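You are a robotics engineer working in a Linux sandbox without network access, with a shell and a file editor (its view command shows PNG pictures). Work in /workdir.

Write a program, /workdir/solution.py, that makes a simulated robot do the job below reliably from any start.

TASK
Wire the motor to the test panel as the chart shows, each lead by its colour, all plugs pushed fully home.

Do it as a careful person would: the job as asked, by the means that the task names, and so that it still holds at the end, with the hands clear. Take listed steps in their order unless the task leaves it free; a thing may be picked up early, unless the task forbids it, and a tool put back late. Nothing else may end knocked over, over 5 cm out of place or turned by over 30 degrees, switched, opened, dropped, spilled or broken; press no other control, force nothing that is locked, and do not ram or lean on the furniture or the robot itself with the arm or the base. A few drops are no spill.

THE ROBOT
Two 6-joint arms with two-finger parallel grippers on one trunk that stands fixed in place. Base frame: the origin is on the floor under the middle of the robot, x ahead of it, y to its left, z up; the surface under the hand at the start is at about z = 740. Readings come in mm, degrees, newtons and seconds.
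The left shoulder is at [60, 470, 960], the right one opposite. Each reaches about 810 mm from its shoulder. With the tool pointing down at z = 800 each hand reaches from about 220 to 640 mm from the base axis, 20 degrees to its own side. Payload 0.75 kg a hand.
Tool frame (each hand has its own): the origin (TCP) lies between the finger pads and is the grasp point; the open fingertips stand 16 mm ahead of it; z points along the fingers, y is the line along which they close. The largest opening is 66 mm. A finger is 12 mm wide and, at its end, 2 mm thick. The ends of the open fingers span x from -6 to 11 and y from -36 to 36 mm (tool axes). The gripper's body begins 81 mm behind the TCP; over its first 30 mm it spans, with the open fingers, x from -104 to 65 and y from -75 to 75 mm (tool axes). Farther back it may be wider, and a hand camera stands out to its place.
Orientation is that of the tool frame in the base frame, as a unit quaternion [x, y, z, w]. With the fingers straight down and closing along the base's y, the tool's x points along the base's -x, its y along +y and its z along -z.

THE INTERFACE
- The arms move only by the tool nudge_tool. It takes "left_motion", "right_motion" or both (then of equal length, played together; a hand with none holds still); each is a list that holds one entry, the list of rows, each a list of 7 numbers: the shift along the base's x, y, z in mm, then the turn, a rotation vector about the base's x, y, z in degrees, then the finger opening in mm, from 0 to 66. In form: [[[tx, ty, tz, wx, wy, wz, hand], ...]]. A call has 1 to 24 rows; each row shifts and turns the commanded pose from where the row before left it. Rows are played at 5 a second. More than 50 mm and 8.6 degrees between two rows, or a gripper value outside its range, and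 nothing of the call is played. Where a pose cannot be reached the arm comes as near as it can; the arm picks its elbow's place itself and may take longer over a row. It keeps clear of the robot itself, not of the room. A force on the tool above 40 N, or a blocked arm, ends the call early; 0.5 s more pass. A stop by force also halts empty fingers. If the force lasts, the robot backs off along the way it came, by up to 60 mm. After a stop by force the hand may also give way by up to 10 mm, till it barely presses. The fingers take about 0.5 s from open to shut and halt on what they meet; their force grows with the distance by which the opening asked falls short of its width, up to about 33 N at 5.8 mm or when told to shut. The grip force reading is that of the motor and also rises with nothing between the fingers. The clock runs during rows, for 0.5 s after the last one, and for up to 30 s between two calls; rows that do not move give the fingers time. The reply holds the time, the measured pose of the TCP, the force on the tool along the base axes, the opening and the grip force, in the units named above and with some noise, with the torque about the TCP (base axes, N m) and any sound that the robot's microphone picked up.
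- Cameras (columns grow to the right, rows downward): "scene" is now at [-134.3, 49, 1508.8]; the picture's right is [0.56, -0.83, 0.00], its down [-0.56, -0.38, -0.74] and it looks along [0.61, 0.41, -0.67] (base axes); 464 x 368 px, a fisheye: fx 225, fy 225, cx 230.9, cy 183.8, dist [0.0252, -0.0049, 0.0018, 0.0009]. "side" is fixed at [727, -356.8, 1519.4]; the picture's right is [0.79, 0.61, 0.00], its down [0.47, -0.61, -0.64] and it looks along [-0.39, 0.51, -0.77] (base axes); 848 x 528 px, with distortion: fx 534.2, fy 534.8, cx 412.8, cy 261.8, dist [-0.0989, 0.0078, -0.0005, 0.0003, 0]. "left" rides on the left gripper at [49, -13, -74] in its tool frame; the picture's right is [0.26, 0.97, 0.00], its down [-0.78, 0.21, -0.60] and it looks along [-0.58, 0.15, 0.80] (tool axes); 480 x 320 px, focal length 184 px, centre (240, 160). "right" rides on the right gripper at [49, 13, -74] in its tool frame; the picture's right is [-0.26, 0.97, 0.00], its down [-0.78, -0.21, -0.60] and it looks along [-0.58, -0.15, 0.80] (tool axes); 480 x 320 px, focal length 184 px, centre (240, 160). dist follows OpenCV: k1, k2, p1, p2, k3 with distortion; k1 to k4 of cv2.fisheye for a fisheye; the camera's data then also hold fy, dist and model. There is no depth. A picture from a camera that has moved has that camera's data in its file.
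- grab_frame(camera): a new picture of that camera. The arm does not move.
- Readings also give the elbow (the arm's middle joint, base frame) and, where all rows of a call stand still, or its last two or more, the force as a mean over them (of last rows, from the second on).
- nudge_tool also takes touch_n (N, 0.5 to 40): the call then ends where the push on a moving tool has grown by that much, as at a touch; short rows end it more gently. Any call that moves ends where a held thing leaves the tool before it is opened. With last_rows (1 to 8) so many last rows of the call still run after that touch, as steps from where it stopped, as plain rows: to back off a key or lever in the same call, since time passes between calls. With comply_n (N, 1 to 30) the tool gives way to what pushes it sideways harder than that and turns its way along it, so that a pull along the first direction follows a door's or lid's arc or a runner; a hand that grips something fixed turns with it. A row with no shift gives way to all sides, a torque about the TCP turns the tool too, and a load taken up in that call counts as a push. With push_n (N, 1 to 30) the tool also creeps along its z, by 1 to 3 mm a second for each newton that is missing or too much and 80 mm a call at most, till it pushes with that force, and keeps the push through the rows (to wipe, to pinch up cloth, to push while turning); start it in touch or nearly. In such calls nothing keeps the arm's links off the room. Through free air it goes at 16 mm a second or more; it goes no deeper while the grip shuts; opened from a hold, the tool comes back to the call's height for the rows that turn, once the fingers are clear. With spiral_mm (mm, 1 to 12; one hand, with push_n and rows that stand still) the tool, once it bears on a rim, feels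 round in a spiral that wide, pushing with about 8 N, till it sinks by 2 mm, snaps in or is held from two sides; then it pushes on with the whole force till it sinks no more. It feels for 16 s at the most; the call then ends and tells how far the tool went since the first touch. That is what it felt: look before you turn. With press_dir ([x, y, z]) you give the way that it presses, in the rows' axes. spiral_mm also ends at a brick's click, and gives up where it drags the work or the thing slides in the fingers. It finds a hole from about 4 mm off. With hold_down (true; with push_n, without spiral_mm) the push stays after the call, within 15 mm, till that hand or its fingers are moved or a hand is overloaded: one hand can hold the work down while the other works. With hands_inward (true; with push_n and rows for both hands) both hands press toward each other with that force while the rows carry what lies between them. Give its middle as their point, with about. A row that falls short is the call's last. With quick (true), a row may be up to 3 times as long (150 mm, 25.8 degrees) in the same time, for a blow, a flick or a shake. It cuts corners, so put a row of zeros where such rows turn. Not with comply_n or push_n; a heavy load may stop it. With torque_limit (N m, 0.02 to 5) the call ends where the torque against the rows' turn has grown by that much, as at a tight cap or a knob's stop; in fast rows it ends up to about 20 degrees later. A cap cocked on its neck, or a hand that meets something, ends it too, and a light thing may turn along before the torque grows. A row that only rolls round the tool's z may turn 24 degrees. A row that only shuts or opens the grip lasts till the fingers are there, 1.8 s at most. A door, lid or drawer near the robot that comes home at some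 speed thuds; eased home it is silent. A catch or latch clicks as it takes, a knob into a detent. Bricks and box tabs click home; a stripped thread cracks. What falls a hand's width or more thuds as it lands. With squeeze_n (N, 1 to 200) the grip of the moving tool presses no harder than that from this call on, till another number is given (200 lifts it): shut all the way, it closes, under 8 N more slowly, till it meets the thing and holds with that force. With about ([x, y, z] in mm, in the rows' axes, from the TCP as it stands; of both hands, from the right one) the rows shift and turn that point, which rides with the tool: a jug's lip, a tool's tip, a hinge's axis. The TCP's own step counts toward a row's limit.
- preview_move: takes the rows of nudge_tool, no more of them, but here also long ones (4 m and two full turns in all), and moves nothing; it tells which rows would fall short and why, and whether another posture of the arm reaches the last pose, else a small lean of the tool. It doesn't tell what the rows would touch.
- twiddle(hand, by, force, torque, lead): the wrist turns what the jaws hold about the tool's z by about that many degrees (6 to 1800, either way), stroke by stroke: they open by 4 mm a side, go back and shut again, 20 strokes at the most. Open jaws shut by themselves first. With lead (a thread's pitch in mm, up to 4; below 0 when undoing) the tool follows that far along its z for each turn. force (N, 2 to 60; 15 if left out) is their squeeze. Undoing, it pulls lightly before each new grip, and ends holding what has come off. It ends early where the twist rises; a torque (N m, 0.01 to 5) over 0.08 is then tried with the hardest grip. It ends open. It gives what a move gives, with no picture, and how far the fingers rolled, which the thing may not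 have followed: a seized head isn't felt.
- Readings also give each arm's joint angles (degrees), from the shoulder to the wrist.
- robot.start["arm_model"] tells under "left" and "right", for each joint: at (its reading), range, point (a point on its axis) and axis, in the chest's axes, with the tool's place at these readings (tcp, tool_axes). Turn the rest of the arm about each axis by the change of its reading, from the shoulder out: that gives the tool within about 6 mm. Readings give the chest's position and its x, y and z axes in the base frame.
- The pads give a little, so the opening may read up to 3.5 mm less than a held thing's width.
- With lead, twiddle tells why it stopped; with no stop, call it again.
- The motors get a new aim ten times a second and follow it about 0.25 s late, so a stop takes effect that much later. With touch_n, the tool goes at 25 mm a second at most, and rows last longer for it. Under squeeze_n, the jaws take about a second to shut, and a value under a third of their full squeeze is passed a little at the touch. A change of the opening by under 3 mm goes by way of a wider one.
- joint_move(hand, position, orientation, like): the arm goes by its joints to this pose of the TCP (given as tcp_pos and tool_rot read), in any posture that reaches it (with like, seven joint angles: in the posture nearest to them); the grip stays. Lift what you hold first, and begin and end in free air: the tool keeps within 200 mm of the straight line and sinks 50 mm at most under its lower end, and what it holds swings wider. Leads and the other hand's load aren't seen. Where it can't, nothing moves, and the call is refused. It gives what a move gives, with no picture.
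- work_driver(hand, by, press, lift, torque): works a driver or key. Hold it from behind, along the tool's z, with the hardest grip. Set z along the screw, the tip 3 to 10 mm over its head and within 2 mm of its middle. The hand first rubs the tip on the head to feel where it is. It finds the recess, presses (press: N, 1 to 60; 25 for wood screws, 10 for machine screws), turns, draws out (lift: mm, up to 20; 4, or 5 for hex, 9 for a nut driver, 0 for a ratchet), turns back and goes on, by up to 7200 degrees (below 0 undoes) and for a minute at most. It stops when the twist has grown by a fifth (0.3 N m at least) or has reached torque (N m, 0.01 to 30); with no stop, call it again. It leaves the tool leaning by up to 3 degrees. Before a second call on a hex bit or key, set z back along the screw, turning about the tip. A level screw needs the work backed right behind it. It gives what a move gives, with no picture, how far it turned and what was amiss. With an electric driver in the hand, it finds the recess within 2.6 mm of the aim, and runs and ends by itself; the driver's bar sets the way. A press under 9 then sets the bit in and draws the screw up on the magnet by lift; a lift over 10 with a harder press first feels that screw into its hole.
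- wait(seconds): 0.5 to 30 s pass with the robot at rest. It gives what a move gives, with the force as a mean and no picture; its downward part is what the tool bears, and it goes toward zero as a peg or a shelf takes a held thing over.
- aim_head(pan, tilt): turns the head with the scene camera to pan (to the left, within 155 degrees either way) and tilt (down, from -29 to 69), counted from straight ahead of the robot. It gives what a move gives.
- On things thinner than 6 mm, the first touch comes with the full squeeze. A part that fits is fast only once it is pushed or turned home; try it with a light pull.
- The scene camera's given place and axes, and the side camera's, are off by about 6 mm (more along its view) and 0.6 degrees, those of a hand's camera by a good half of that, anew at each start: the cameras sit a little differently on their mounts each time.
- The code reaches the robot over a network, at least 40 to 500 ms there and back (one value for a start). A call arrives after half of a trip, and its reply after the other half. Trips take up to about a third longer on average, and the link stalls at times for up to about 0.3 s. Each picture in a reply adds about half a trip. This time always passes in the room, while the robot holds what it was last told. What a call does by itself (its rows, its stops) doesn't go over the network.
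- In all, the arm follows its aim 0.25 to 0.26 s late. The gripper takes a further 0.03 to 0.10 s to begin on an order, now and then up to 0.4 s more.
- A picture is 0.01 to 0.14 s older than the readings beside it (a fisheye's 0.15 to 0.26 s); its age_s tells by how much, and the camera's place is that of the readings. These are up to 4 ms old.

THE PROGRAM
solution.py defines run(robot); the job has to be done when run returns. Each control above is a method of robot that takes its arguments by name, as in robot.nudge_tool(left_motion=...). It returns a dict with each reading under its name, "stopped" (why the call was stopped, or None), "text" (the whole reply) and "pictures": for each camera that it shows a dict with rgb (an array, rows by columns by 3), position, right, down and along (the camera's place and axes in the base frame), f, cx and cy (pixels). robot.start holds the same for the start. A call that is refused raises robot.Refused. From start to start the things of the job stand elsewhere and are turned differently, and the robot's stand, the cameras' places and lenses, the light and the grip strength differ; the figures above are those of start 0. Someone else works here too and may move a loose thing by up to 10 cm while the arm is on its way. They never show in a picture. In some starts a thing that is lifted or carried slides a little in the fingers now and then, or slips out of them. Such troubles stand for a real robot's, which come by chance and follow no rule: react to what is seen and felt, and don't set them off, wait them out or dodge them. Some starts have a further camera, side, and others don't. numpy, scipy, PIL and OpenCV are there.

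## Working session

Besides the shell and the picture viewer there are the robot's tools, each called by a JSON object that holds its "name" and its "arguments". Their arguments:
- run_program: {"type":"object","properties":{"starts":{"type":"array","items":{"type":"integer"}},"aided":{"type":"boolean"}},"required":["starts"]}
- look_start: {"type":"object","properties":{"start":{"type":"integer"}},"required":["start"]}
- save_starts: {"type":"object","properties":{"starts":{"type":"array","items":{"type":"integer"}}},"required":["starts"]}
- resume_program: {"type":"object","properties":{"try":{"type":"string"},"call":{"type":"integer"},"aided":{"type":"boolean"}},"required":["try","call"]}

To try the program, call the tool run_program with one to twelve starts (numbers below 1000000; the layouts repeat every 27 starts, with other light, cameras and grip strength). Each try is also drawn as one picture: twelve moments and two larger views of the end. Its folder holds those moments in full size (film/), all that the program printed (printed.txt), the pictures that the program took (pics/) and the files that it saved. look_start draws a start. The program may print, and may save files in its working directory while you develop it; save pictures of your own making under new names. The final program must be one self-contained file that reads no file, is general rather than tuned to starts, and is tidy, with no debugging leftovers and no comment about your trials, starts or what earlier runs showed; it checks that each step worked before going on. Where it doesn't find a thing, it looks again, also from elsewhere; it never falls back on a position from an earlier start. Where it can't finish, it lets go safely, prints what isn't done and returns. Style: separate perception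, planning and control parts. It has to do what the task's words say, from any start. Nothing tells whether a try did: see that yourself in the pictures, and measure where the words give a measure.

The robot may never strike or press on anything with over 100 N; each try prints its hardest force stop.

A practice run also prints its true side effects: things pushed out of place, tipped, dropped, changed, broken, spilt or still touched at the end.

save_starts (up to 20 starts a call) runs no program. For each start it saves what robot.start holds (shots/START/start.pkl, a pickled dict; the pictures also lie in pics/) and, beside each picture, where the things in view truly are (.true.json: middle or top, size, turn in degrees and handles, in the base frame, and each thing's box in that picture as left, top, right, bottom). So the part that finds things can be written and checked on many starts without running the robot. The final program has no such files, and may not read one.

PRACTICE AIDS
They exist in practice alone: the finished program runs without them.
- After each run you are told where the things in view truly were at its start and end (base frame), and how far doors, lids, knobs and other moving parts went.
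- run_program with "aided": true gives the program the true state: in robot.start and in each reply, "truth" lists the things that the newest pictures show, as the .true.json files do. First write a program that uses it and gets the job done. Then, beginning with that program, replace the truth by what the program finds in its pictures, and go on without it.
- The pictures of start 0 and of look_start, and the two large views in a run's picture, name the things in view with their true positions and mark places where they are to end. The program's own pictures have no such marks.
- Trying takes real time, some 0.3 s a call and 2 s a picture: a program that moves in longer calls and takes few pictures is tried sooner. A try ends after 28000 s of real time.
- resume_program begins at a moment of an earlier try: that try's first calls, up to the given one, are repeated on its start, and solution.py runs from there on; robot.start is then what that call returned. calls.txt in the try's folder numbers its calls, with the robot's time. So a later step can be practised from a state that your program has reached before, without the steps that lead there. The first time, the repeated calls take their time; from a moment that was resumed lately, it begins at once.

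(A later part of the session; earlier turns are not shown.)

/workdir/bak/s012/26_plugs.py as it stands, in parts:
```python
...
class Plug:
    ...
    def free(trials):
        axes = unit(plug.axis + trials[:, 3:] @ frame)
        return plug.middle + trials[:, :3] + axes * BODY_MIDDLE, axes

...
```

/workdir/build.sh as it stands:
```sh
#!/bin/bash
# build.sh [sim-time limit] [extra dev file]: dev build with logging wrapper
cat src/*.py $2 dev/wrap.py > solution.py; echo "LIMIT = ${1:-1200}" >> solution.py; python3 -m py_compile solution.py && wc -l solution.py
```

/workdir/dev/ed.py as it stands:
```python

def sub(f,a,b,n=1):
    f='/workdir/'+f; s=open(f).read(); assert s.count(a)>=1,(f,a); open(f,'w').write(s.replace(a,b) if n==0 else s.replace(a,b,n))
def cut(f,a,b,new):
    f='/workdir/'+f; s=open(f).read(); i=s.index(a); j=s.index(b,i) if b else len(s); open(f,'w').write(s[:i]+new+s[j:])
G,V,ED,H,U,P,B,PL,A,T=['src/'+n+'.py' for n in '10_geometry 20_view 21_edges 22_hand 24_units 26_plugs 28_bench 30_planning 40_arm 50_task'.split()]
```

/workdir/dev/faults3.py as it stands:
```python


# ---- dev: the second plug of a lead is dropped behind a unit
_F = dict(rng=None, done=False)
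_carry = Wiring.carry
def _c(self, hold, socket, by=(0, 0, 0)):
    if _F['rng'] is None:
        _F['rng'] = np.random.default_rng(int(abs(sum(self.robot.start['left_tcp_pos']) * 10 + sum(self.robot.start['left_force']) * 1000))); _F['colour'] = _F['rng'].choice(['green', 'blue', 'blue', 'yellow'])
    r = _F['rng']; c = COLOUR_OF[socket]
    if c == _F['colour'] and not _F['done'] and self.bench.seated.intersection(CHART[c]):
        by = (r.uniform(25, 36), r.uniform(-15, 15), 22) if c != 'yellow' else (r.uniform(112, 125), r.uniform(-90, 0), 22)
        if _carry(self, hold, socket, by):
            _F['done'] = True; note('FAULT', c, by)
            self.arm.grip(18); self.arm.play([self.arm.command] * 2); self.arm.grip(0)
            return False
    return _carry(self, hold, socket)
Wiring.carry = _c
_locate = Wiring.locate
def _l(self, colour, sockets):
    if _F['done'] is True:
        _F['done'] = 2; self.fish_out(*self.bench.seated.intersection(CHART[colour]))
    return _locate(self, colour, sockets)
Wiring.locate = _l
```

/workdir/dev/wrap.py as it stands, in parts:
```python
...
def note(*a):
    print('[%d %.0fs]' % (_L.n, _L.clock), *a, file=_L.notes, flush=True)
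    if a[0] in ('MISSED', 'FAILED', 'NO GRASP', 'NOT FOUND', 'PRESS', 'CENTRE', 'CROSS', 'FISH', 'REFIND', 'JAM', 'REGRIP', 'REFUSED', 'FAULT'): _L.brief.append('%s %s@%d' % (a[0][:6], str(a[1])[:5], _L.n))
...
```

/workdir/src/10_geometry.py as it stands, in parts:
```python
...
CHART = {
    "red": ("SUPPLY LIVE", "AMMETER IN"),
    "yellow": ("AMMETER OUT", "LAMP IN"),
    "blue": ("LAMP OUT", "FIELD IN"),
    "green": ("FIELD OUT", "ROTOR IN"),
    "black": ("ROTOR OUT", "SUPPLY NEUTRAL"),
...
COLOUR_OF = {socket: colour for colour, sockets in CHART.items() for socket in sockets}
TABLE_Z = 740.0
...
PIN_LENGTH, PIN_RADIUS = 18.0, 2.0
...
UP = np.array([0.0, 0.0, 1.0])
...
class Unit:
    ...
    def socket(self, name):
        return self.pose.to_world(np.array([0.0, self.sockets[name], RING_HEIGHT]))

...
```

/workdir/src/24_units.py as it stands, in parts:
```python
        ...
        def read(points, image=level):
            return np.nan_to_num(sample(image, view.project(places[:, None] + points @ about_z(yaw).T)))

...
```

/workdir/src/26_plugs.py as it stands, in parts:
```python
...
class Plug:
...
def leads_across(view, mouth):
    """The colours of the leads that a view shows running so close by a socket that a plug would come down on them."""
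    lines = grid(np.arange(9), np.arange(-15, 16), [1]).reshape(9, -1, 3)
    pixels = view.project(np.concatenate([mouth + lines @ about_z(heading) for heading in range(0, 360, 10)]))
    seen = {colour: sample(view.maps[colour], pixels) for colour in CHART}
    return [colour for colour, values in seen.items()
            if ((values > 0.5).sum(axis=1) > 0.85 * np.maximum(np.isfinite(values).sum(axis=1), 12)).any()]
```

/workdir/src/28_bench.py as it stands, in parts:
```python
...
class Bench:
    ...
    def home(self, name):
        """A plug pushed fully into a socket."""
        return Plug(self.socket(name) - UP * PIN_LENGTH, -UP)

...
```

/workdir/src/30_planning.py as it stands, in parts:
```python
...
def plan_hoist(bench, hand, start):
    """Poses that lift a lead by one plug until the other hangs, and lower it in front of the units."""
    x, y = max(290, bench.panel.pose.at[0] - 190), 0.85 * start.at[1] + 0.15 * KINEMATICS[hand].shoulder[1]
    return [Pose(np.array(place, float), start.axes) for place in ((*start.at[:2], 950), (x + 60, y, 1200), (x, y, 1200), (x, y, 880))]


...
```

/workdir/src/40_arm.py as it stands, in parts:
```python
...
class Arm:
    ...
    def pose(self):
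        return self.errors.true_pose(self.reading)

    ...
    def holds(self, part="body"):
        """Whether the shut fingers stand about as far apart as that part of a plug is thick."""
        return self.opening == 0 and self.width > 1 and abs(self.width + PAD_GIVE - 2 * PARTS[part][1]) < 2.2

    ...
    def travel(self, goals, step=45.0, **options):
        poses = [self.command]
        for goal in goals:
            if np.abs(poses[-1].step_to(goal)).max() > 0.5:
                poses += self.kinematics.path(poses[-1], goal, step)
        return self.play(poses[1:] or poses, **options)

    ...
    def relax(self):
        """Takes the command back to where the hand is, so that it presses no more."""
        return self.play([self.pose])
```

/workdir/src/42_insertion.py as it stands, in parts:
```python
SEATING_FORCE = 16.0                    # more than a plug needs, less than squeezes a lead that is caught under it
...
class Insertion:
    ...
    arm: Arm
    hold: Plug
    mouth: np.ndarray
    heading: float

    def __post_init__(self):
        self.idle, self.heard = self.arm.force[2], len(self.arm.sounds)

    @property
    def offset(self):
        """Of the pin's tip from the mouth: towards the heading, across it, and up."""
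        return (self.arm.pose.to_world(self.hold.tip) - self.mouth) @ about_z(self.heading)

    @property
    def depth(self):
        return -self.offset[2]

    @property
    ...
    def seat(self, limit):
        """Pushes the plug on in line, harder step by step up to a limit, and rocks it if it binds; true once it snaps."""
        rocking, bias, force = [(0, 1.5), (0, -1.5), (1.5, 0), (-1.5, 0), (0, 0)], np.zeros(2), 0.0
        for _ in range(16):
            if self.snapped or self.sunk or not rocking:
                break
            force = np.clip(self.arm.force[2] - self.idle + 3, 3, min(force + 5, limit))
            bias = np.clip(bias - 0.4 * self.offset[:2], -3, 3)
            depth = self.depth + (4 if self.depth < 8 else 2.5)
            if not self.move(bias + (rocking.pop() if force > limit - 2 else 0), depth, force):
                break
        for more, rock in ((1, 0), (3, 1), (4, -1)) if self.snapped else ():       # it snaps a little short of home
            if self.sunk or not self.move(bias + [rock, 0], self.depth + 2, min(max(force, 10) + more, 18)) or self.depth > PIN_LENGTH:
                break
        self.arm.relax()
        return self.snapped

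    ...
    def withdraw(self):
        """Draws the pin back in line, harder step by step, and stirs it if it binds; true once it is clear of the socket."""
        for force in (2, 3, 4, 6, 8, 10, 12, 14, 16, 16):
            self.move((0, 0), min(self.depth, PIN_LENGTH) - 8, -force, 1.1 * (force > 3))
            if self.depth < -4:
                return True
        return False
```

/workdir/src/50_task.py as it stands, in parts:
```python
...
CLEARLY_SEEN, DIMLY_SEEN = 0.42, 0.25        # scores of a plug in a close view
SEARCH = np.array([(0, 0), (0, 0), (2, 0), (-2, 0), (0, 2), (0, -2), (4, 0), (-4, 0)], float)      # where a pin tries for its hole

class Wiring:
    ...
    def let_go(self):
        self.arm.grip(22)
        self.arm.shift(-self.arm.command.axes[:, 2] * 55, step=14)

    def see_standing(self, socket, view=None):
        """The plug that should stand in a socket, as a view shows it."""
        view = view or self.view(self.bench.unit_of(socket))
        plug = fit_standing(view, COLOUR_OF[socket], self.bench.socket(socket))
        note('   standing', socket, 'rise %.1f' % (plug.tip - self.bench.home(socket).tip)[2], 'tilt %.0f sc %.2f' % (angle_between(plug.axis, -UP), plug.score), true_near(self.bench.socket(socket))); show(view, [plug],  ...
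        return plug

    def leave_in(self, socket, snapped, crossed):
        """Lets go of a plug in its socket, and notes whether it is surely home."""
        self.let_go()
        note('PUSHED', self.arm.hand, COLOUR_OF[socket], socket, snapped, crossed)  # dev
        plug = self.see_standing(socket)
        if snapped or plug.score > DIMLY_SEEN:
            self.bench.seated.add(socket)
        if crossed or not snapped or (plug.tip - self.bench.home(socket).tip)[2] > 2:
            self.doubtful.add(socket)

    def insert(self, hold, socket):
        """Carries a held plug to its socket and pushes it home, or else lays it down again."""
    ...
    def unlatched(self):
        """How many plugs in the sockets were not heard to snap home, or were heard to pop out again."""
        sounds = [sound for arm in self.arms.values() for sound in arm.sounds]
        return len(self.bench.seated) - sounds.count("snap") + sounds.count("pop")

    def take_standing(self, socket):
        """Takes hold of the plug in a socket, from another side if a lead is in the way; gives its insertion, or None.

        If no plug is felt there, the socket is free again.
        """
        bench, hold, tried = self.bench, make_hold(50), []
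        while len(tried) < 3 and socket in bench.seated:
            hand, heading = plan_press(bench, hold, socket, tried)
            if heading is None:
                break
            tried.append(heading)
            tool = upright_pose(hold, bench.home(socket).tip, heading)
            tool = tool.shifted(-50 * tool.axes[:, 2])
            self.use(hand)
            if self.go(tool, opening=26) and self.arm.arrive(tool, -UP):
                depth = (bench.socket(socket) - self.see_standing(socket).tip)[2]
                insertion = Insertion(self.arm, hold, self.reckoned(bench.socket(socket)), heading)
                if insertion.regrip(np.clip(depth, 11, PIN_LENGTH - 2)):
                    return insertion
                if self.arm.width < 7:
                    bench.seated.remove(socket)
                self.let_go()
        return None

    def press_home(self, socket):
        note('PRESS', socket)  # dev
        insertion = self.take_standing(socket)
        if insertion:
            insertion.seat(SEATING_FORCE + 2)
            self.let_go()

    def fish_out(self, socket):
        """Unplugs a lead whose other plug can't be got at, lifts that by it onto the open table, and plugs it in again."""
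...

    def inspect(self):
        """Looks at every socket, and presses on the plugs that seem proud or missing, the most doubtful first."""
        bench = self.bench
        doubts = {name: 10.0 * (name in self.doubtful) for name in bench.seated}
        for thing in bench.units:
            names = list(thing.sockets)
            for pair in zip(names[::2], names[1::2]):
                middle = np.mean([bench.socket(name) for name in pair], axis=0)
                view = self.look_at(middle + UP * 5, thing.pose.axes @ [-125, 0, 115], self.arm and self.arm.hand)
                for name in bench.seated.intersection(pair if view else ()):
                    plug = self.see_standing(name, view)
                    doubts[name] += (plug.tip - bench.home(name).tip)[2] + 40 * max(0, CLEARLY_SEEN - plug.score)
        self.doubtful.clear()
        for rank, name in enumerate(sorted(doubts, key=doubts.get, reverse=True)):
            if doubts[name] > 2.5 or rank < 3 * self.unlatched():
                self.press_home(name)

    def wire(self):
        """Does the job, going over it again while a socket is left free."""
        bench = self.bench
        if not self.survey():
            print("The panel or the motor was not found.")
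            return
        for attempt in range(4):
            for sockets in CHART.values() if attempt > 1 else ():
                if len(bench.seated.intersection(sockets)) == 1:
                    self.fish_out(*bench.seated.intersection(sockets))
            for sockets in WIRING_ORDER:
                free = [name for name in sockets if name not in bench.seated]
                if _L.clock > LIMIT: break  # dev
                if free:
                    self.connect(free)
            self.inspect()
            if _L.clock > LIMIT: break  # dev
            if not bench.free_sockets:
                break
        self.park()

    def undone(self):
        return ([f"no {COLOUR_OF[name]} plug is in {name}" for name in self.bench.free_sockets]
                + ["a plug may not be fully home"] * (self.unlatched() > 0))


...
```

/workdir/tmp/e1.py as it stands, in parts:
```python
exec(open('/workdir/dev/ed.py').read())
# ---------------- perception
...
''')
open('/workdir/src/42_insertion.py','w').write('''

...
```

View /workdir/tmp/a.png

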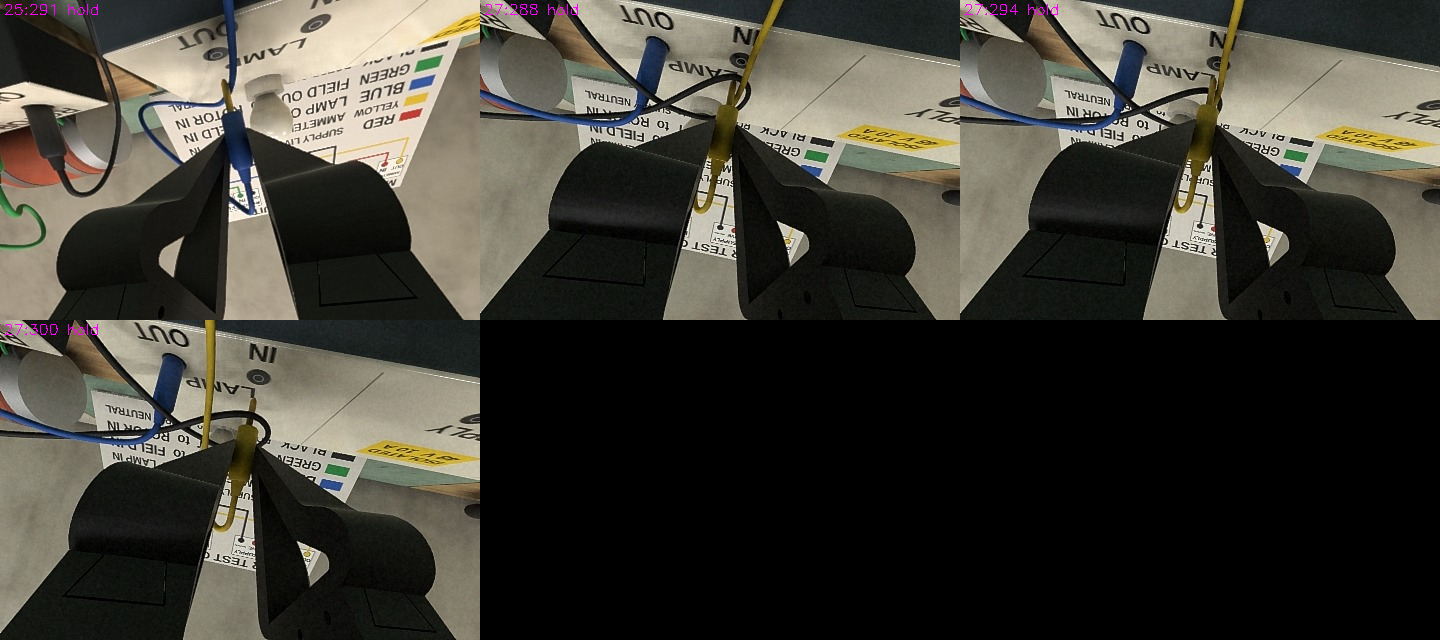

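```bash
cd /workdir && cat > tmp/e.py <<'EOF'
exec(open('/workdir/dev/ed.py').read()); I='src/42_insertion.py'
sub(I,'''        self.idle, self.heard = self.arm.force[2], len(self.arm.sounds)
''','''        self.idle, self.heard = self.arm.force[2], len(self.arm.sounds)
        self.given = 0.0          # how far the plug gave way when it was last seated
''')
sub(I,'''np.zeros(2), 0.0
        for _ in range(16):''','''np.zeros(2), 0.0
        start = self.depth
        for _ in range(16):''')
sub(I,'''        self.arm.relax()
        return self.snapped''','''        self.given = self.depth - start
        self.arm.relax()
        return self.snapped''')
sub(B,'''    @property
    def free_sockets''','''    def rise(self, plug, name):
        """How far a plug stands proud of its home in a socket."""
        return (plug.tip - self.home(name).tip)[2]

    @property
    def free_sockets''')
sub(T,'(plug.tip - self.bench.home(socket).tip)[2] > 2:','self.bench.rise(plug, socket) > PROUD:')
sub(T,'(plug.tip - bench.home(name).tip)[2] +','bench.rise(plug, name) +')
sub(T,'doubts[name] > 2.5','doubts[name] > PROUD + 0.5')
sub(T,'''depth = (bench.socket(socket) - self.see_standing(socket).tip)[2]''','''depth = PIN_LENGTH - bench.rise(self.see_standing(socket), socket)''')
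sub(T,'''SEARCH = ''','''PROUD = 2.0                                  # a plug that seems to stand so much too high is not trusted
SEARCH = ''')
cut(T,'    def press_home(','    def inspect(','''    def replug(self, socket):
        """Draws a plug out and puts it in anew; if the lead's other plug is loose, it is lifted onto the open table."""
        note('FISH', socket)  # dev
        bench, colour, insertion = self.bench, COLOUR_OF[socket], self.take_standing(socket)
        if insertion and insertion.withdraw() and self.arm.holds():
            bench.seated.remove(socket)
            if bench.seated.isdisjoint(CHART[colour]):
                self.arm.travel(plan_hoist(bench, self.arm.hand, self.arm.command), step=20)
                bench.loose[colour] = [Plug(self.arm.pose.at * [1, 1, 0] + UP * TABLE_Z, -UP)]
            self.insert(insertion.hold, socket)
        elif insertion:
            self.doubtful.add(socket)
            self.let_go()

    def press_home(self, socket):
        """Pushes the plug in a socket on; one that springs back from a lead that is caught under it is put in anew."""
        note('PRESS', socket)  # dev
        bench, insertion = self.bench, self.take_standing(socket)
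        if insertion:
            insertion.seat(SEATING_FORCE + 2)
            self.let_go()
            note('   given', insertion.given)  # dev
            proud = insertion.given > 1 and bench.rise(self.see_standing(socket), socket) > PROUD
            if proud and leads_across(self.last_view, bench.socket(socket)):
                self.replug(socket)

''')
sub(T,'self.fish_out(','self.replug(')
sub(T,'''            if not bench.free_sockets:
                break''','''            if not (bench.free_sockets or self.doubtful):
                break''')
sub(T,'''"""Does the job, going over it again while a socket is left free."""''','''"""Does the job, and goes over it again while anything is amiss; a plug that can't be got at is drawn out by its lead."""''')
sub(T,'(self.unlatched() > 0))','(self.unlatched() > 0 or bool(self.doubtful)))')
EOF
python3 tmp/e.py; sed -i 's/fish_out/replug/' dev/faults3.py; ./build.sh 1500 && python3 dev/smoke.py 012_start1 150 | tail -5
```

```text
2133 solution.py
Not done: no yellow plug is in AMMETER OUT; no red plug is in AMMETER IN; no red plug is in SUPPLY LIVE; no black plug is in SUPPLY NEUTRAL; no yellow plug is in LAMP IN; no blue plug is in LAMP OUT; no black plug is in ROTOR OUT; no green plug is in ROTOR IN; no green plug is in FIELD OUT; no blue plug is in FIELD IN.
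CENTRE -0.8@24 CENTRE -2.1@45 FAILED red@71 FAILED red@96 FAILED red@121 FAILED red@146 wall 36 cpu 36
```

{"name": "run_program", "arguments": {"starts": [2724,8109,8110,8111,8112,8113,8114,8115,8116,8117], "aided": true}}

```text
start 2724: the program ran to its end; ended at 740 s after 487 calls; force stops 0; side effects: none; picture: runs/022_start2724/film.png
truly, at the start (base frame, mm): red test lead middle [512.0, 247.0, 743.0]; red plug middle [464.0, 314.0, 746.0], turned -141.0 degrees; red plug middle [498.0, 342.0, 746.0], turned 40.0 degrees; yellow test lead middle [278.0, 296.0, 740.0]; yellow plug middle [347.0, 415.0, 746.0], turned -40.0 degrees; yellow plug middle [380.0, 387.0, 746.0], turned -40.0 degrees; blue test lead middle [451.0, -21.0, 742.0]; blue plug middle [402.0, 57.0, 746.0], turned -149.0 degrees; blue plug middle [440.0, 80.0, 746.0], turned -154.0 degrees; green test lead middle [457.0, -116.0, 743.0]; green plug middle [412.0, -185.0, 746.0], turned -17.0 degrees; green plug middle [454.0, -198.0, 746.0], turned 162.0 degrees; black test lead middle [335.0, -143.0, 742.0]; black plug middle [297.0, -269.0, 746.0], turned 172.0 degrees; black plug middle [340.0, -275.0, 746.0], turned -6.0 degrees; rewound motor middle [576.0, -158.0, 785.0], turned -91.0 degrees
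truly, at the end (base frame, mm): red test lead middle [560.0, 296.0, 866.0]; red plug middle [560.0, 355.0, 795.0], turned 42.0 degrees; red plug middle [560.0, 225.0, 795.0], turned -17.0 degrees; yellow test lead middle [559.0, 213.0, 847.0]; yellow plug middle [560.0, 50.0, 795.0], turned 1.0 degrees; blue test lead middle [565.0, -122.0, 853.0]; blue plug middle [560.0, 0.0, 795.0], turned 0.0 degrees; blue plug middle [531.0, -226.0, 795.0], turned -79.0 degrees; green test lead middle [558.0, -176.0, 838.0]; green plug middle [531.0, -182.0, 795.0], turned 176.0 degrees; green plug middle [532.0, -132.0, 795.0], turned -164.0 degrees; black test lead middle [550.0, 19.0, 817.0]; black plug middle [532.0, -88.0, 795.0], turned -175.0 degrees; black plug middle [560.0, 175.0, 795.0], turned 41.0 degrees; green work sock middle [503.0, -501.0, 743.0], its own corners (two of the hem, then the upper outer ends) [[319.0, -448.0, 746.0], [500.0, -590.0, 742.0], [705.0, -497.0, 744.0], [669.0, -426.0, 747.0]], the middle of its top edge [476.0, -487.0, 743.0], 100% lying open; green work sock middle [502.0, -646.0, 743.0], its own corners (two of the hem, then the upper outer ends) [[320.0, -587.0, 746.0], [496.0, -735.0, 742.0], [704.0, -649.0, 744.0], [670.0, -577.0, 747.0]], the middle of its top edge [476.0, -631.0, 743.0], 100% lying open
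All ten plugs are home.
FAILED red@102 FAILED black@360 FAILED black@386 FAILED black@411 wall 1005 cpu 80

start 8109: the program ran to its end; ended at 1064 s after 548 calls; force stops 0; side effects: none; picture: runs/022_start8109/film.png
truly, at the start (base frame, mm): red test lead middle [511.0, 169.0, 743.0]; red plug middle [481.0, 238.0, 746.0], turned -145.0 degrees; red plug middle [482.0, 259.0, 746.0], turned 52.0 degrees; yellow test lead middle [388.0, 110.0, 742.0]; yellow plug middle [322.0, 230.0, 746.0], turned -162.0 degrees; yellow plug middle [364.0, 245.0, 746.0], turned 21.0 degrees; blue test lead middle [483.0, -112.0, 745.0]; blue plug middle [441.0, 0.0, 746.0], turned -166.0 degrees; blue plug middle [484.0, 11.0, 746.0], turned -166.0 degrees; green test lead middle [479.0, -118.0, 743.0]; green plug middle [441.0, -192.0, 746.0], turned -10.0 degrees; green plug middle [484.0, -201.0, 746.0], turned -10.0 degrees; black test lead middle [296.0, -140.0, 742.0]; black plug middle [295.0, -272.0, 746.0], turned -171.0 degrees; black plug middle [339.0, -265.0, 746.0], turned 11.0 degrees
truly, at the end (base frame, mm): red test lead middle [538.0, 220.0, 825.0]; red plug middle [560.0, 175.0, 795.0], turned -13.0 degrees; red plug middle [560.0, 305.0, 795.0], turned -20.0 degrees; yellow test lead middle [560.0, 158.0, 826.0]; yellow plug middle [560.0, 0.0, 795.0], turned -27.0 degrees; yellow plug middle [560.0, 355.0, 795.0], turned 0.0 degrees; blue test lead middle [548.0, -180.0, 808.0]; blue plug middle [561.0, -285.0, 795.0], turned 9.0 degrees; blue plug middle [560.0, -50.0, 795.0], turned -132.0 degrees; green test lead middle [587.0, -228.0, 850.0]; green plug middle [556.0, -191.0, 795.0], turned -169.0 degrees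; green plug middle [559.0, -241.0, 795.0], turned -53.0 degrees; black test lead middle [548.0, -1.0, 814.0]; black plug middle [554.0, -147.0, 795.0], turned -167.0 degrees; black plug middle [560.0, 125.0, 795.0], turned -2.0 degrees; green work sock middle [503.0, -551.0, 743.0], its own corners (two of the hem, then the upper outer ends) [[319.0, -498.0, 746.0], [500.0, -640.0, 742.0], [705.0, -547.0, 744.0], [669.0, -476.0, 747.0]], the middle of its top edge [477.0, -536.0, 743.0], 100% lying open
All ten plugs are home.
FAILED red@102 FAILED red@126 FAILED red@151 FAILED black@434 PRESS AMMET@516 REGRIP @526 wall 1385 cpu 100

start 8110: the program ran to its end; ended at 687 s after 429 calls; force stops 0; side effects: none; picture: runs/022_start8110/film.png
truly, at the start (base frame, mm): red test lead middle [426.0, 128.0, 743.0]; red plug middle [390.0, 202.0, 746.0], turned 6.0 degrees; red plug middle [434.0, 199.0, 746.0], turned -3.0 degrees; yellow test lead middle [326.0, 86.0, 742.0]; yellow plug middle [302.0, 197.0, 746.0], turned -146.0 degrees; yellow plug middle [338.0, 221.0, 746.0], turned 35.0 degrees; blue test lead middle [345.0, -14.0, 742.0]; blue plug middle [384.0, 103.0, 746.0], turned 152.0 degrees; blue plug middle [422.0, 80.0, 746.0], turned 149.0 degrees; green test lead middle [445.0, -142.0, 743.0]; green plug middle [407.0, -215.0, 746.0], turned -11.0 degrees; green plug middle [449.0, -225.0, 746.0], turned 168.0 degrees; black test lead middle [324.0, -173.0, 742.0]; black plug middle [273.0, -295.0, 746.0], turned -10.0 degrees; black plug middle [314.0, -304.0, 746.0], turned -10.0 degrees; rewound motor middle [581.0, -274.0, 785.0], turned -83.0 degrees
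truly, at the end (base frame, mm): red test lead middle [541.0, 200.0, 843.0]; red plug middle [510.0, 255.0, 795.0], turned 0.0 degrees; red plug middle [510.0, 125.0, 795.0], turned -21.0 degrees; yellow test lead middle [506.0, 115.0, 822.0]; yellow plug middle [510.0, -50.0, 795.0], turned -21.0 degrees; yellow plug middle [510.0, 305.0, 795.0], turned -78.0 degrees; blue test lead middle [533.0, -222.0, 821.0]; blue plug middle [510.0, -100.0, 795.0], turned -19.0 degrees; blue plug middle [545.0, -348.0, 795.0], turned -150.0 degrees; green test lead middle [569.0, -278.0, 844.0]; green plug middle [540.0, -305.0, 795.0], turned -167.0 degrees; green plug middle [534.0, -255.0, 795.0], turned -172.0 degrees; black test lead middle [511.0, -95.0, 823.0]; black plug middle [528.0, -211.0, 795.0], turned -177.0 degrees; black plug middle [510.0, 75.0, 795.0], turned -162.0 degrees; green work sock middle [453.0, -601.0, 743.0], its own corners (two of the hem, then the upper outer ends) [[269.0, -548.0, 746.0], [450.0, -690.0, 742.0], [655.0, -597.0, 744.0], [619.0, -526.0, 747.0]], the middle of its top edge [426.0, -586.0, 743.0], 100% lying open
All ten plugs are home.
FAILED yello@361 PRESS ROTOR@409 REGRIP @417 REGRIP @426 wall 853 cpu 52

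start 8111: the program ran to its end; ended at 738 s after 484 calls; force stops 0; side effects: none; picture: runs/022_start8111/film.png
truly, at the start (base frame, mm): red test lead middle [462.0, 275.0, 743.0]; red plug middle [440.0, 365.0, 746.0], turned 179.0 degrees; yellow test lead middle [414.0, 200.0, 742.0]; yellow plug middle [345.0, 318.0, 746.0], turned -160.0 degrees; yellow plug middle [386.0, 334.0, 746.0], turned 22.0 degrees; blue test lead middle [363.0, -11.0, 744.0]; blue plug middle [316.0, 103.0, 746.0], turned 7.0 degrees; blue plug middle [360.0, 108.0, 746.0], turned -173.0 degrees; green test lead middle [451.0, 4.0, 743.0]; green plug middle [411.0, -68.0, 746.0], turned -13.0 degrees; green plug middle [454.0, -78.0, 746.0], turned 166.0 degrees; black test lead middle [346.0, 19.0, 742.0]; black plug middle [293.0, -87.0, 746.0], turned -173.0 degrees; black plug middle [337.0, -81.0, 746.0], turned -177.0 degrees; rewound motor middle [624.0, -122.0, 785.0], turned -78.0 degrees
truly, at the end (base frame, mm): red test lead middle [566.0, 339.0, 867.0]; red plug middle [560.0, 405.0, 795.0], turned 26.0 degrees; red plug middle [560.0, 275.0, 795.0], turned -9.0 degrees; yellow test lead middle [547.0, 261.0, 824.0]; yellow plug middle [560.0, 100.0, 795.0], turned -17.0 degrees; yellow plug middle [560.0, 455.0, 795.0], turned -175.0 degrees; blue test lead middle [588.0, -75.0, 849.0]; blue plug middle [595.0, -199.0, 795.0], turned 148.0 degrees; blue plug middle [560.0, 50.0, 795.0], turned -148.0 degrees; green test lead middle [614.0, -127.0, 837.0]; green plug middle [575.0, -107.0, 795.0], turned -155.0 degrees; green plug middle [586.0, -156.0, 795.0], turned -96.0 degrees; black test lead middle [565.0, 45.0, 819.0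]; black plug middle [566.0, -64.0, 798.0], turned -168.0 degrees; black plug middle [560.0, 225.0, 795.0], turned -152.0 degrees; green work sock middle [503.0, -451.0, 743.0], its own corners (two of the hem, then the upper outer ends) [[319.0, -398.0, 746.0], [500.0, -540.0, 742.0], [705.0, -447.0, 744.0], [669.0, -376.0, 747.0]], the middle of its top edge [476.0, -437.0, 743.0], 100% lying open
All ten plugs are home.
FAILED green@137 FAILED blue@293 FAILED black@383 PRESS AMMET@462 REGRIP @469 wall 1026 cpu 65

start 8112: the program ran to its end; ended at 666 s after 440 calls; force stops 0; side effects: none; picture: runs/022_start8112/film.png
truly, at the start (base frame, mm): red test lead middle [360.0, 305.0, 743.0]; red plug middle [311.0, 384.0, 746.0], turned -163.0 degrees; red plug middle [353.0, 398.0, 746.0], turned 21.0 degrees; yellow test lead middle [365.0, 170.0, 742.0]; yellow plug middle [265.0, 264.0, 746.0], turned -144.0 degrees; yellow plug middle [300.0, 291.0, 746.0], turned 38.0 degrees; blue test lead middle [286.0, -66.0, 742.0]; blue plug middle [337.0, 44.0, 746.0], turned 147.0 degrees; blue plug middle [374.0, 20.0, 746.0], turned 144.0 degrees; green test lead middle [405.0, -61.0, 743.0]; green plug middle [362.0, -130.0, 746.0], turned -18.0 degrees; green plug middle [403.0, -144.0, 746.0], turned 160.0 degrees; black test lead middle [222.0, -28.0, 743.0]; black plug middle [209.0, -164.0, 746.0], turned -176.0 degrees; black plug middle [257.0, -150.0, 749.0], turned -55.0 degrees; rewound motor middle [525.0, -171.0, 785.0], turned -102.0 degrees
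truly, at the end (base frame, mm): red test lead middle [489.0, 287.0, 830.0]; red plug middle [460.0, 355.0, 795.0], turned -49.0 degrees; red plug middle [460.0, 225.0, 795.0], turned -66.0 degrees; yellow test lead middle [462.0, 214.0, 824.0]; yellow plug middle [460.0, 50.0, 795.0], turned -33.0 degrees; yellow plug middle [460.0, 405.0, 795.0], turned -178.0 degrees; blue test lead middle [455.0, -115.0, 876.0]; blue plug middle [460.0, 0.0, 795.0], turned -11.0 degrees; blue plug middle [467.0, -229.0, 795.0], turned -57.0 degrees; green test lead middle [508.0, -177.0, 850.0]; green plug middle [486.0, -137.0, 795.0], turned -171.0 degrees; green plug middle [476.0, -186.0, 795.0], turned -59.0 degrees; black test lead middle [473.0, 37.0, 830.0]; black plug middle [496.0, -94.0, 795.0], turned 126.0 degrees; black plug middle [460.0, 175.0, 795.0], turned -24.0 degrees; green work sock middle [403.0, -501.0, 743.0], its own corners (two of the hem, then the upper outer ends) [[219.0, -448.0, 746.0], [400.0, -590.0, 742.0], [605.0, -497.0, 744.0], [569.0, -426.0, 747.0]], the middle of its top edge [377.0, -486.0, 743.0], 100% lying open
All ten plugs are home.
CROSS yello@306 PRESS SUPPL@399 REGRIP @407 REGRIP @416 REGRIP @425 wall 954 cpu 62

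start 8113: the program ran to its end; ended at 801 s after 486 calls; force stops 0; side effects: none; picture: runs/022_start8113/film.png
truly, at the start (base frame, mm): red test lead middle [326.0, 238.0, 743.0]; red plug middle [308.0, 329.0, 746.0], turned 177.0 degrees; red plug middle [352.0, 327.0, 746.0], turned 2.0 degrees; yellow test lead middle [326.0, 371.0, 742.0]; yellow plug middle [351.0, 462.0, 746.0], turned -159.0 degrees; yellow plug middle [392.0, 478.0, 746.0], turned 23.0 degrees; blue test lead middle [259.0, -24.0, 743.0]; blue plug middle [305.0, 91.0, 746.0], turned -135.0 degrees; blue plug middle [341.0, 65.0, 746.0], turned 101.0 degrees; green test lead middle [398.0, -38.0, 743.0]; green plug middle [343.0, -99.0, 746.0], turned -26.0 degrees; green plug middle [382.0, -119.0, 746.0], turned 153.0 degrees; black test lead middle [254.0, -28.0, 744.0]; black plug middle [203.0, -156.0, 746.0], turned -110.0 degrees; black plug middle [262.0, -155.0, 746.0], turned -18.0 degrees; rewound motor middle [498.0, -115.0, 785.0], turned -95.0 degrees
truly, at the end (base frame, mm): red test lead middle [479.0, 338.0, 861.0]; red plug middle [460.0, 275.0, 795.0], turned -9.0 degrees; red plug middle [460.0, 405.0, 795.0], turned -140.0 degrees; yellow test lead middle [449.0, 269.0, 837.0]; yellow plug middle [460.0, 100.0, 795.0], turned -33.0 degrees; yellow plug middle [460.0, 455.0, 795.0], turned -66.0 degrees; blue test lead middle [444.0, -65.0, 808.0]; blue plug middle [460.0, 50.0, 795.0], turned 2.0 degrees; blue plug middle [447.0, -179.0, 795.0], turned -23.0 degrees; green test lead middle [488.0, -112.0, 853.0]; green plug middle [455.0, -86.0, 795.0], turned 166.0 degrees; green plug middle [451.0, -136.0, 795.0], turned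 -168.0 degrees; black test lead middle [467.0, 81.0, 857.0]; black plug middle [459.0, -42.0, 795.0], turned 139.0 degrees; black plug middle [460.0, 225.0, 795.0], turned -14.0 degrees; green work sock middle [403.0, -451.0, 743.0], its own corners (two of the hem, then the upper outer ends) [[219.0, -398.0, 746.0], [400.0, -540.0, 742.0], [605.0, -447.0, 744.0], [569.0, -376.0, 747.0]], the middle of its top edge [377.0, -436.0, 743.0], 100% lying open
All ten plugs are home.
MISSED green@125 FAILED black@358 FAILED yello@417 PRESS AMMET@463 REGRIP @471 wall 1093 cpu 92

start 8114: the program ran to its end; ended at 802 s after 481 calls; force stops 0; side effects: none; picture: runs/022_start8114/film.png
truly, at the start (base frame, mm): red test lead middle [490.0, 101.0, 743.0]; red plug middle [428.0, 170.0, 746.0], turned -153.0 degrees; red plug middle [466.0, 191.0, 746.0], turned 35.0 degrees; yellow test lead middle [386.0, 169.0, 742.0]; yellow plug middle [421.0, 298.0, 746.0], turned 160.0 degrees; yellow plug middle [463.0, 285.0, 746.0], turned -17.0 degrees; blue test lead middle [501.0, -154.0, 761.0]; blue plug middle [486.0, -38.0, 746.0], turned 178.0 degrees; blue plug middle [529.0, -39.0, 746.0], turned 0.0 degrees; green test lead middle [447.0, -170.0, 744.0]; green plug middle [397.0, -236.0, 746.0], turned 159.0 degrees; green plug middle [437.0, -252.0, 746.0], turned 159.0 degrees; black test lead middle [435.0, -250.0, 742.0]; black plug middle [368.0, -364.0, 746.0], turned 159.0 degrees; black plug middle [409.0, -380.0, 746.0], turned -18.0 degrees; rewound motor middle [591.0, -254.0, 785.0], turned -86.0 degrees
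truly, at the end (base frame, mm): red test lead middle [546.0, 176.0, 817.0]; red plug middle [560.0, 125.0, 795.0], turned -26.0 degrees; red plug middle [560.0, 255.0, 795.0], turned -126.0 degrees; yellow test lead middle [552.0, 111.0, 825.0]; yellow plug middle [560.0, -50.0, 795.0], turned -38.0 degrees; yellow plug middle [560.0, 305.0, 795.0], turned 152.0 degrees; blue test lead middle [584.0, -219.0, 834.0]; blue plug middle [560.0, -100.0, 795.0], turned -1.0 degrees; blue plug middle [551.0, -326.0, 795.0], turned -63.0 degrees; green test lead middle [556.0, -231.0, 828.0]; green plug middle [544.0, -232.0, 795.0], turned -178.0 degrees; green plug middle [548.0, -282.0, 795.0], turned -76.0 degrees; black test lead middle [558.0, -41.0, 818.0]; black plug middle [541.0, -188.0, 795.0], turned -173.0 degrees; black plug middle [560.0, 75.0, 795.0], turned 17.0 degrees; rewound motor middle [591.0, -254.0, 785.0], turned -86.0 degrees
All ten plugs are home.
FAILED red@103 CROSS green@160 CROSS green@166 FAILED blue@320 wall 1142 cpu 81

start 8115: the program ran to its end; ended at 687 s after 480 calls; force stops 0; side effects: none; picture: runs/022_start8115/film.png
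truly, at the start (base frame, mm): red test lead middle [399.0, 299.0, 743.0]; red plug middle [415.0, 391.0, 746.0], turned 152.0 degrees; red plug middle [455.0, 373.0, 746.0], turned 147.0 degrees; yellow test lead middle [270.0, 175.0, 737.0]; yellow plug middle [298.0, 309.0, 746.0], turned -22.0 degrees; yellow plug middle [338.0, 292.0, 746.0], turned -22.0 degrees; blue test lead middle [459.0, 13.0, 742.0]; blue plug middle [384.0, 109.0, 746.0], turned -152.0 degrees; blue plug middle [422.0, 130.0, 746.0], turned -155.0 degrees; green test lead middle [460.0, -118.0, 743.0]; green plug middle [440.0, -199.0, 746.0], turned 2.0 degrees; green plug middle [484.0, -198.0, 746.0], turned -179.0 degrees; black test lead middle [277.0, -14.0, 740.0]; black plug middle [327.0, -136.0, 746.0], turned -148.0 degrees; black plug middle [364.0, -113.0, 746.0], turned -148.0 degrees; rewound motor middle [603.0, -190.0, 785.0], turned -107.0 degrees
truly, at the end (base frame, mm): red test lead middle [595.0, 287.0, 855.0]; red plug middle [560.0, 355.0, 795.0], turned -37.0 degrees; red plug middle [560.0, 225.0, 795.0], turned -114.0 degrees; yellow test lead middle [559.0, 213.0, 830.0]; yellow plug middle [560.0, 50.0, 795.0], turned 23.0 degrees; yellow plug middle [560.0, 405.0, 795.0], turned -42.0 degrees; blue test lead middle [572.0, -126.0, 835.0]; blue plug middle [560.0, 0.0, 795.0], turned 6.0 degrees; blue plug middle [540.0, -243.0, 795.0], turned -180.0 degrees; green test lead middle [582.0, -192.0, 857.0]; green plug middle [553.0, -200.0, 795.0], turned 162.0 degrees; green plug middle [567.0, -153.0, 795.0], turned -161.0 degrees; black test lead middle [570.0, 34.0, 835.0]; black plug middle [580.0, -111.0, 795.0], turned 158.0 degrees; green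 work sock middle [503.0, -501.0, 743.0], its own corners (two of the hem, then the upper outer ends) [[319.0, -448.0, 746.0], [500.0, -590.0, 742.0], [705.0, -497.0, 744.0], [669.0, -426.0, 747.0]], the middle of its top edge [476.0, -487.0, 743.0], 100% lying open; green work sock middle [502.0, -646.0, 743.0], its own corners (two of the hem, then the upper outer ends) [[320.0, -587.0, 746.0], [496.0, -735.0, 742.0], [704.0, -649.0, 744.0], [670.0, -577.0, 747.0]], the middle of its top edge [476.0, -631.0, 743.0], 100% lying open
All ten plugs are home.
REGRIP @121 FAILED blue@292 CROSS yello@351 CROSS yello@357 FAILED black@401 wall 907 cpu 56

start 8116: the program ran to its end; ended at 802 s after 521 calls; force stops 0; side effects: none; picture: runs/022_start8116/film.png
truly, at the start (base frame, mm): red test lead middle [378.0, 210.0, 743.0]; red plug middle [418.0, 293.0, 746.0], turned 137.0 degrees; red plug middle [453.0, 265.0, 746.0], turned -48.0 degrees; yellow test lead middle [425.0, 255.0, 745.0]; yellow plug middle [360.0, 374.0, 746.0], turned -178.0 degrees; yellow plug middle [402.0, 387.0, 746.0], turned -163.0 degrees; blue test lead middle [385.0, -128.0, 748.0]; blue plug middle [411.0, 11.0, 746.0], turned -18.0 degrees; blue plug middle [466.0, -58.0, 749.0], turned -23.0 degrees; green test lead middle [430.0, -257.0, 743.0]; green plug middle [406.0, -337.0, 746.0], turned -1.0 degrees; green plug middle [450.0, -338.0, 746.0], turned 178.0 degrees; black test lead middle [428.0, -54.0, 742.0]; black plug middle [346.0, -169.0, 746.0], turned 157.0 degrees; black plug middle [399.0, -174.0, 746.0], turned 150.0 degrees; rewound motor middle [608.0, -212.0, 785.0], turned -104.0 degrees
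truly, at the end (base frame, mm): red test lead middle [559.0, 227.0, 814.0]; red plug middle [560.0, 175.0, 795.0], turned -7.0 degrees; red plug middle [560.0, 305.0, 795.0], turned -104.0 degrees; yellow test lead middle [597.0, 171.0, 830.0]; yellow plug middle [560.0, 355.0, 795.0], turned 172.0 degrees; yellow plug middle [560.0, 0.0, 795.0], turned -29.0 degrees; blue test lead middle [576.0, -171.0, 847.0]; blue plug middle [560.0, -50.0, 795.0], turned 8.0 degrees; blue plug middle [547.0, -268.0, 795.0], turned -62.0 degrees; green test lead middle [598.0, -200.0, 840.0]; green plug middle [558.0, -225.0, 795.0], turned 177.0 degrees; green plug middle [570.0, -177.0, 795.0], turned 165.0 degrees; black test lead middle [580.0, -2.0, 839.0]; black plug middle [581.0, -134.0, 795.0], turned 175.0 degrees; black plug middle [560.0, 125.0, 795.0], turned -65.0 degrees; green work sock middle [503.0, -551.0, 743.0], its own corners (two of the hem, then the upper outer ends) [[319.0, -498.0, 746.0], [500.0, -640.0, 742.0], [705.0, -547.0, 744.0], [669.0, -476.0, 747.0]], the middle of its top edge [476.0, -537.0, 743.0], 100% lying open
All ten plugs are home.
FAILED red@102 REGRIP @149 CROSS black@292 FAILED black@394 CROSS yello@417 PRESS LAMP @476 REGRIP @484 PRESS SUPPL@497 REGRIP @505 wall 1071 cpu 65

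start 8117: the program ran to its end; ended at 665 s after 422 calls; force stops 0; side effects: none; picture: runs/022_start8117/film.png
truly, at the start (base frame, mm): red test lead middle [410.0, 168.0, 743.0]; red plug middle [429.0, 259.0, 746.0], turned 149.0 degrees; red plug middle [469.0, 240.0, 746.0], turned 147.0 degrees; yellow test lead middle [337.0, 69.0, 744.0]; yellow plug middle [313.0, 191.0, 746.0], turned -179.0 degrees; yellow plug middle [357.0, 192.0, 746.0], turned -178.0 degrees; blue test lead middle [400.0, -121.0, 742.0]; blue plug middle [328.0, -23.0, 746.0], turned 38.0 degrees; blue plug middle [367.0, -3.0, 746.0], turned 26.0 degrees; green test lead middle [455.0, -196.0, 744.0]; green plug middle [417.0, -270.0, 746.0], turned -19.0 degrees; green plug middle [460.0, -279.0, 746.0], turned -12.0 degrees; black test lead middle [355.0, -250.0, 742.0]; black plug middle [324.0, -378.0, 746.0], turned 176.0 degrees; black plug middle [368.0, -381.0, 746.0], turned -1.0 degrees; rewound motor middle [581.0, -263.0, 785.0], turned -94.0 degrees
truly, at the end (base frame, mm): red test lead middle [555.0, 176.0, 814.0]; red plug middle [560.0, 125.0, 795.0], turned -19.0 degrees; red plug middle [560.0, 255.0, 795.0], turned -116.0 degrees; yellow test lead middle [546.0, 111.0, 815.0]; yellow plug middle [560.0, -50.0, 795.0], turned -28.0 degrees; yellow plug middle [560.0, 305.0, 795.0], turned 157.0 degrees; blue test lead middle [547.0, -216.0, 825.0]; blue plug middle [560.0, -100.0, 795.0], turned -10.0 degrees; blue plug middle [531.0, -329.0, 795.0], turned -130.0 degrees; green test lead middle [563.0, -277.0, 846.0]; green plug middle [534.0, -285.0, 795.0], turned 171.0 degrees; green plug middle [537.0, -235.0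, 795.0], turned -177.0 degrees; black test lead middle [570.0, -43.0, 817.0]; black plug middle [540.0, -191.0, 795.0], turned -176.0 degrees; black plug middle [560.0, 75.0, 795.0], turned 41.0 degrees; green work sock middle [503.0, -601.0, 743.0], its own corners (two of the hem, then the upper outer ends) [[319.0, -548.0, 746.0], [500.0, -690.0, 742.0], [705.0, -597.0, 744.0], [669.0, -526.0, 747.0]], the middle of its top edge [476.0, -587.0, 743.0], 100% lying open
All ten plugs are home.
FAILED red@101 wall 857 cpu 45
```

```bash
cd /workdir && mkdir -p bak/s022 && cp -r src/* bak/s022/ && wc -l src/* && cat nt.sh ev.sh build.sh final.sh && ls
```

```text
   227 src/10_geometry.py
    52 src/20_view.py
    70 src/21_edges.py
    97 src/22_hand.py
   165 src/24_units.py
   305 src/26_plugs.py
    86 src/28_bench.py
   326 src/30_planning.py
   152 src/40_arm.py
   105 src/42_insertion.py
   480 src/50_task.py
  2065 total
#!/bin/bash
# nt.sh start lo hi [exclude]: notes between calls
d=$(ls -d runs/*_start$1 runs/$1 2>/dev/null | tail -1)
awk -v lo=$2 -v hi=$3 '{n=substr($1,2)+0} n>=lo&&n<=hi' $d/notes.txt | grep -vE "${4:-^$}" | sed 's/  */ /g' | cut -c1-190
#!/bin/bash
# ev.sh RUNNO [pattern]: key events per start
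for d in runs/$1_start*; do echo "== $d"; grep -E "${2:-PICK|MISSED|FAILED|NO GRASP|NOT FOUND|put down|! [^N]|pop|Error|PRESS|RIM|REFIND|JAM|REGRIP}" $d/notes.txt | grep -v 'push told' | sed 's/  */ /g' | cut -c1-${3:-110}; done
#!/bin/bash
# build.sh [sim-time limit] [extra dev file]: dev build with logging wrapper
cat src/*.py $2 dev/wrap.py > solution.py; echo "LIMIT = ${1:-1200}" >> solution.py; python3 -m py_compile solution.py && wc -l solution.py
#!/bin/bash
# final build: no dev lines
cat src/*.py | grep -v '# dev$' > solution.py; python3 -m py_compile solution.py && wc -l solution.py; grep -nE '\b(note|tell|show|true_near|tell_hold|_L|LIMIT|_tb)\b[(.]' solution.py; python3 -m pyflakes solution.py 2>/dev/null
__pycache__
bak
build.sh
dev
ev.sh
final.sh
mont.py
nt.sh
pics
pk.py
runs
sh.py
shots
solution.py
src
start0
tmp
v.sh
```

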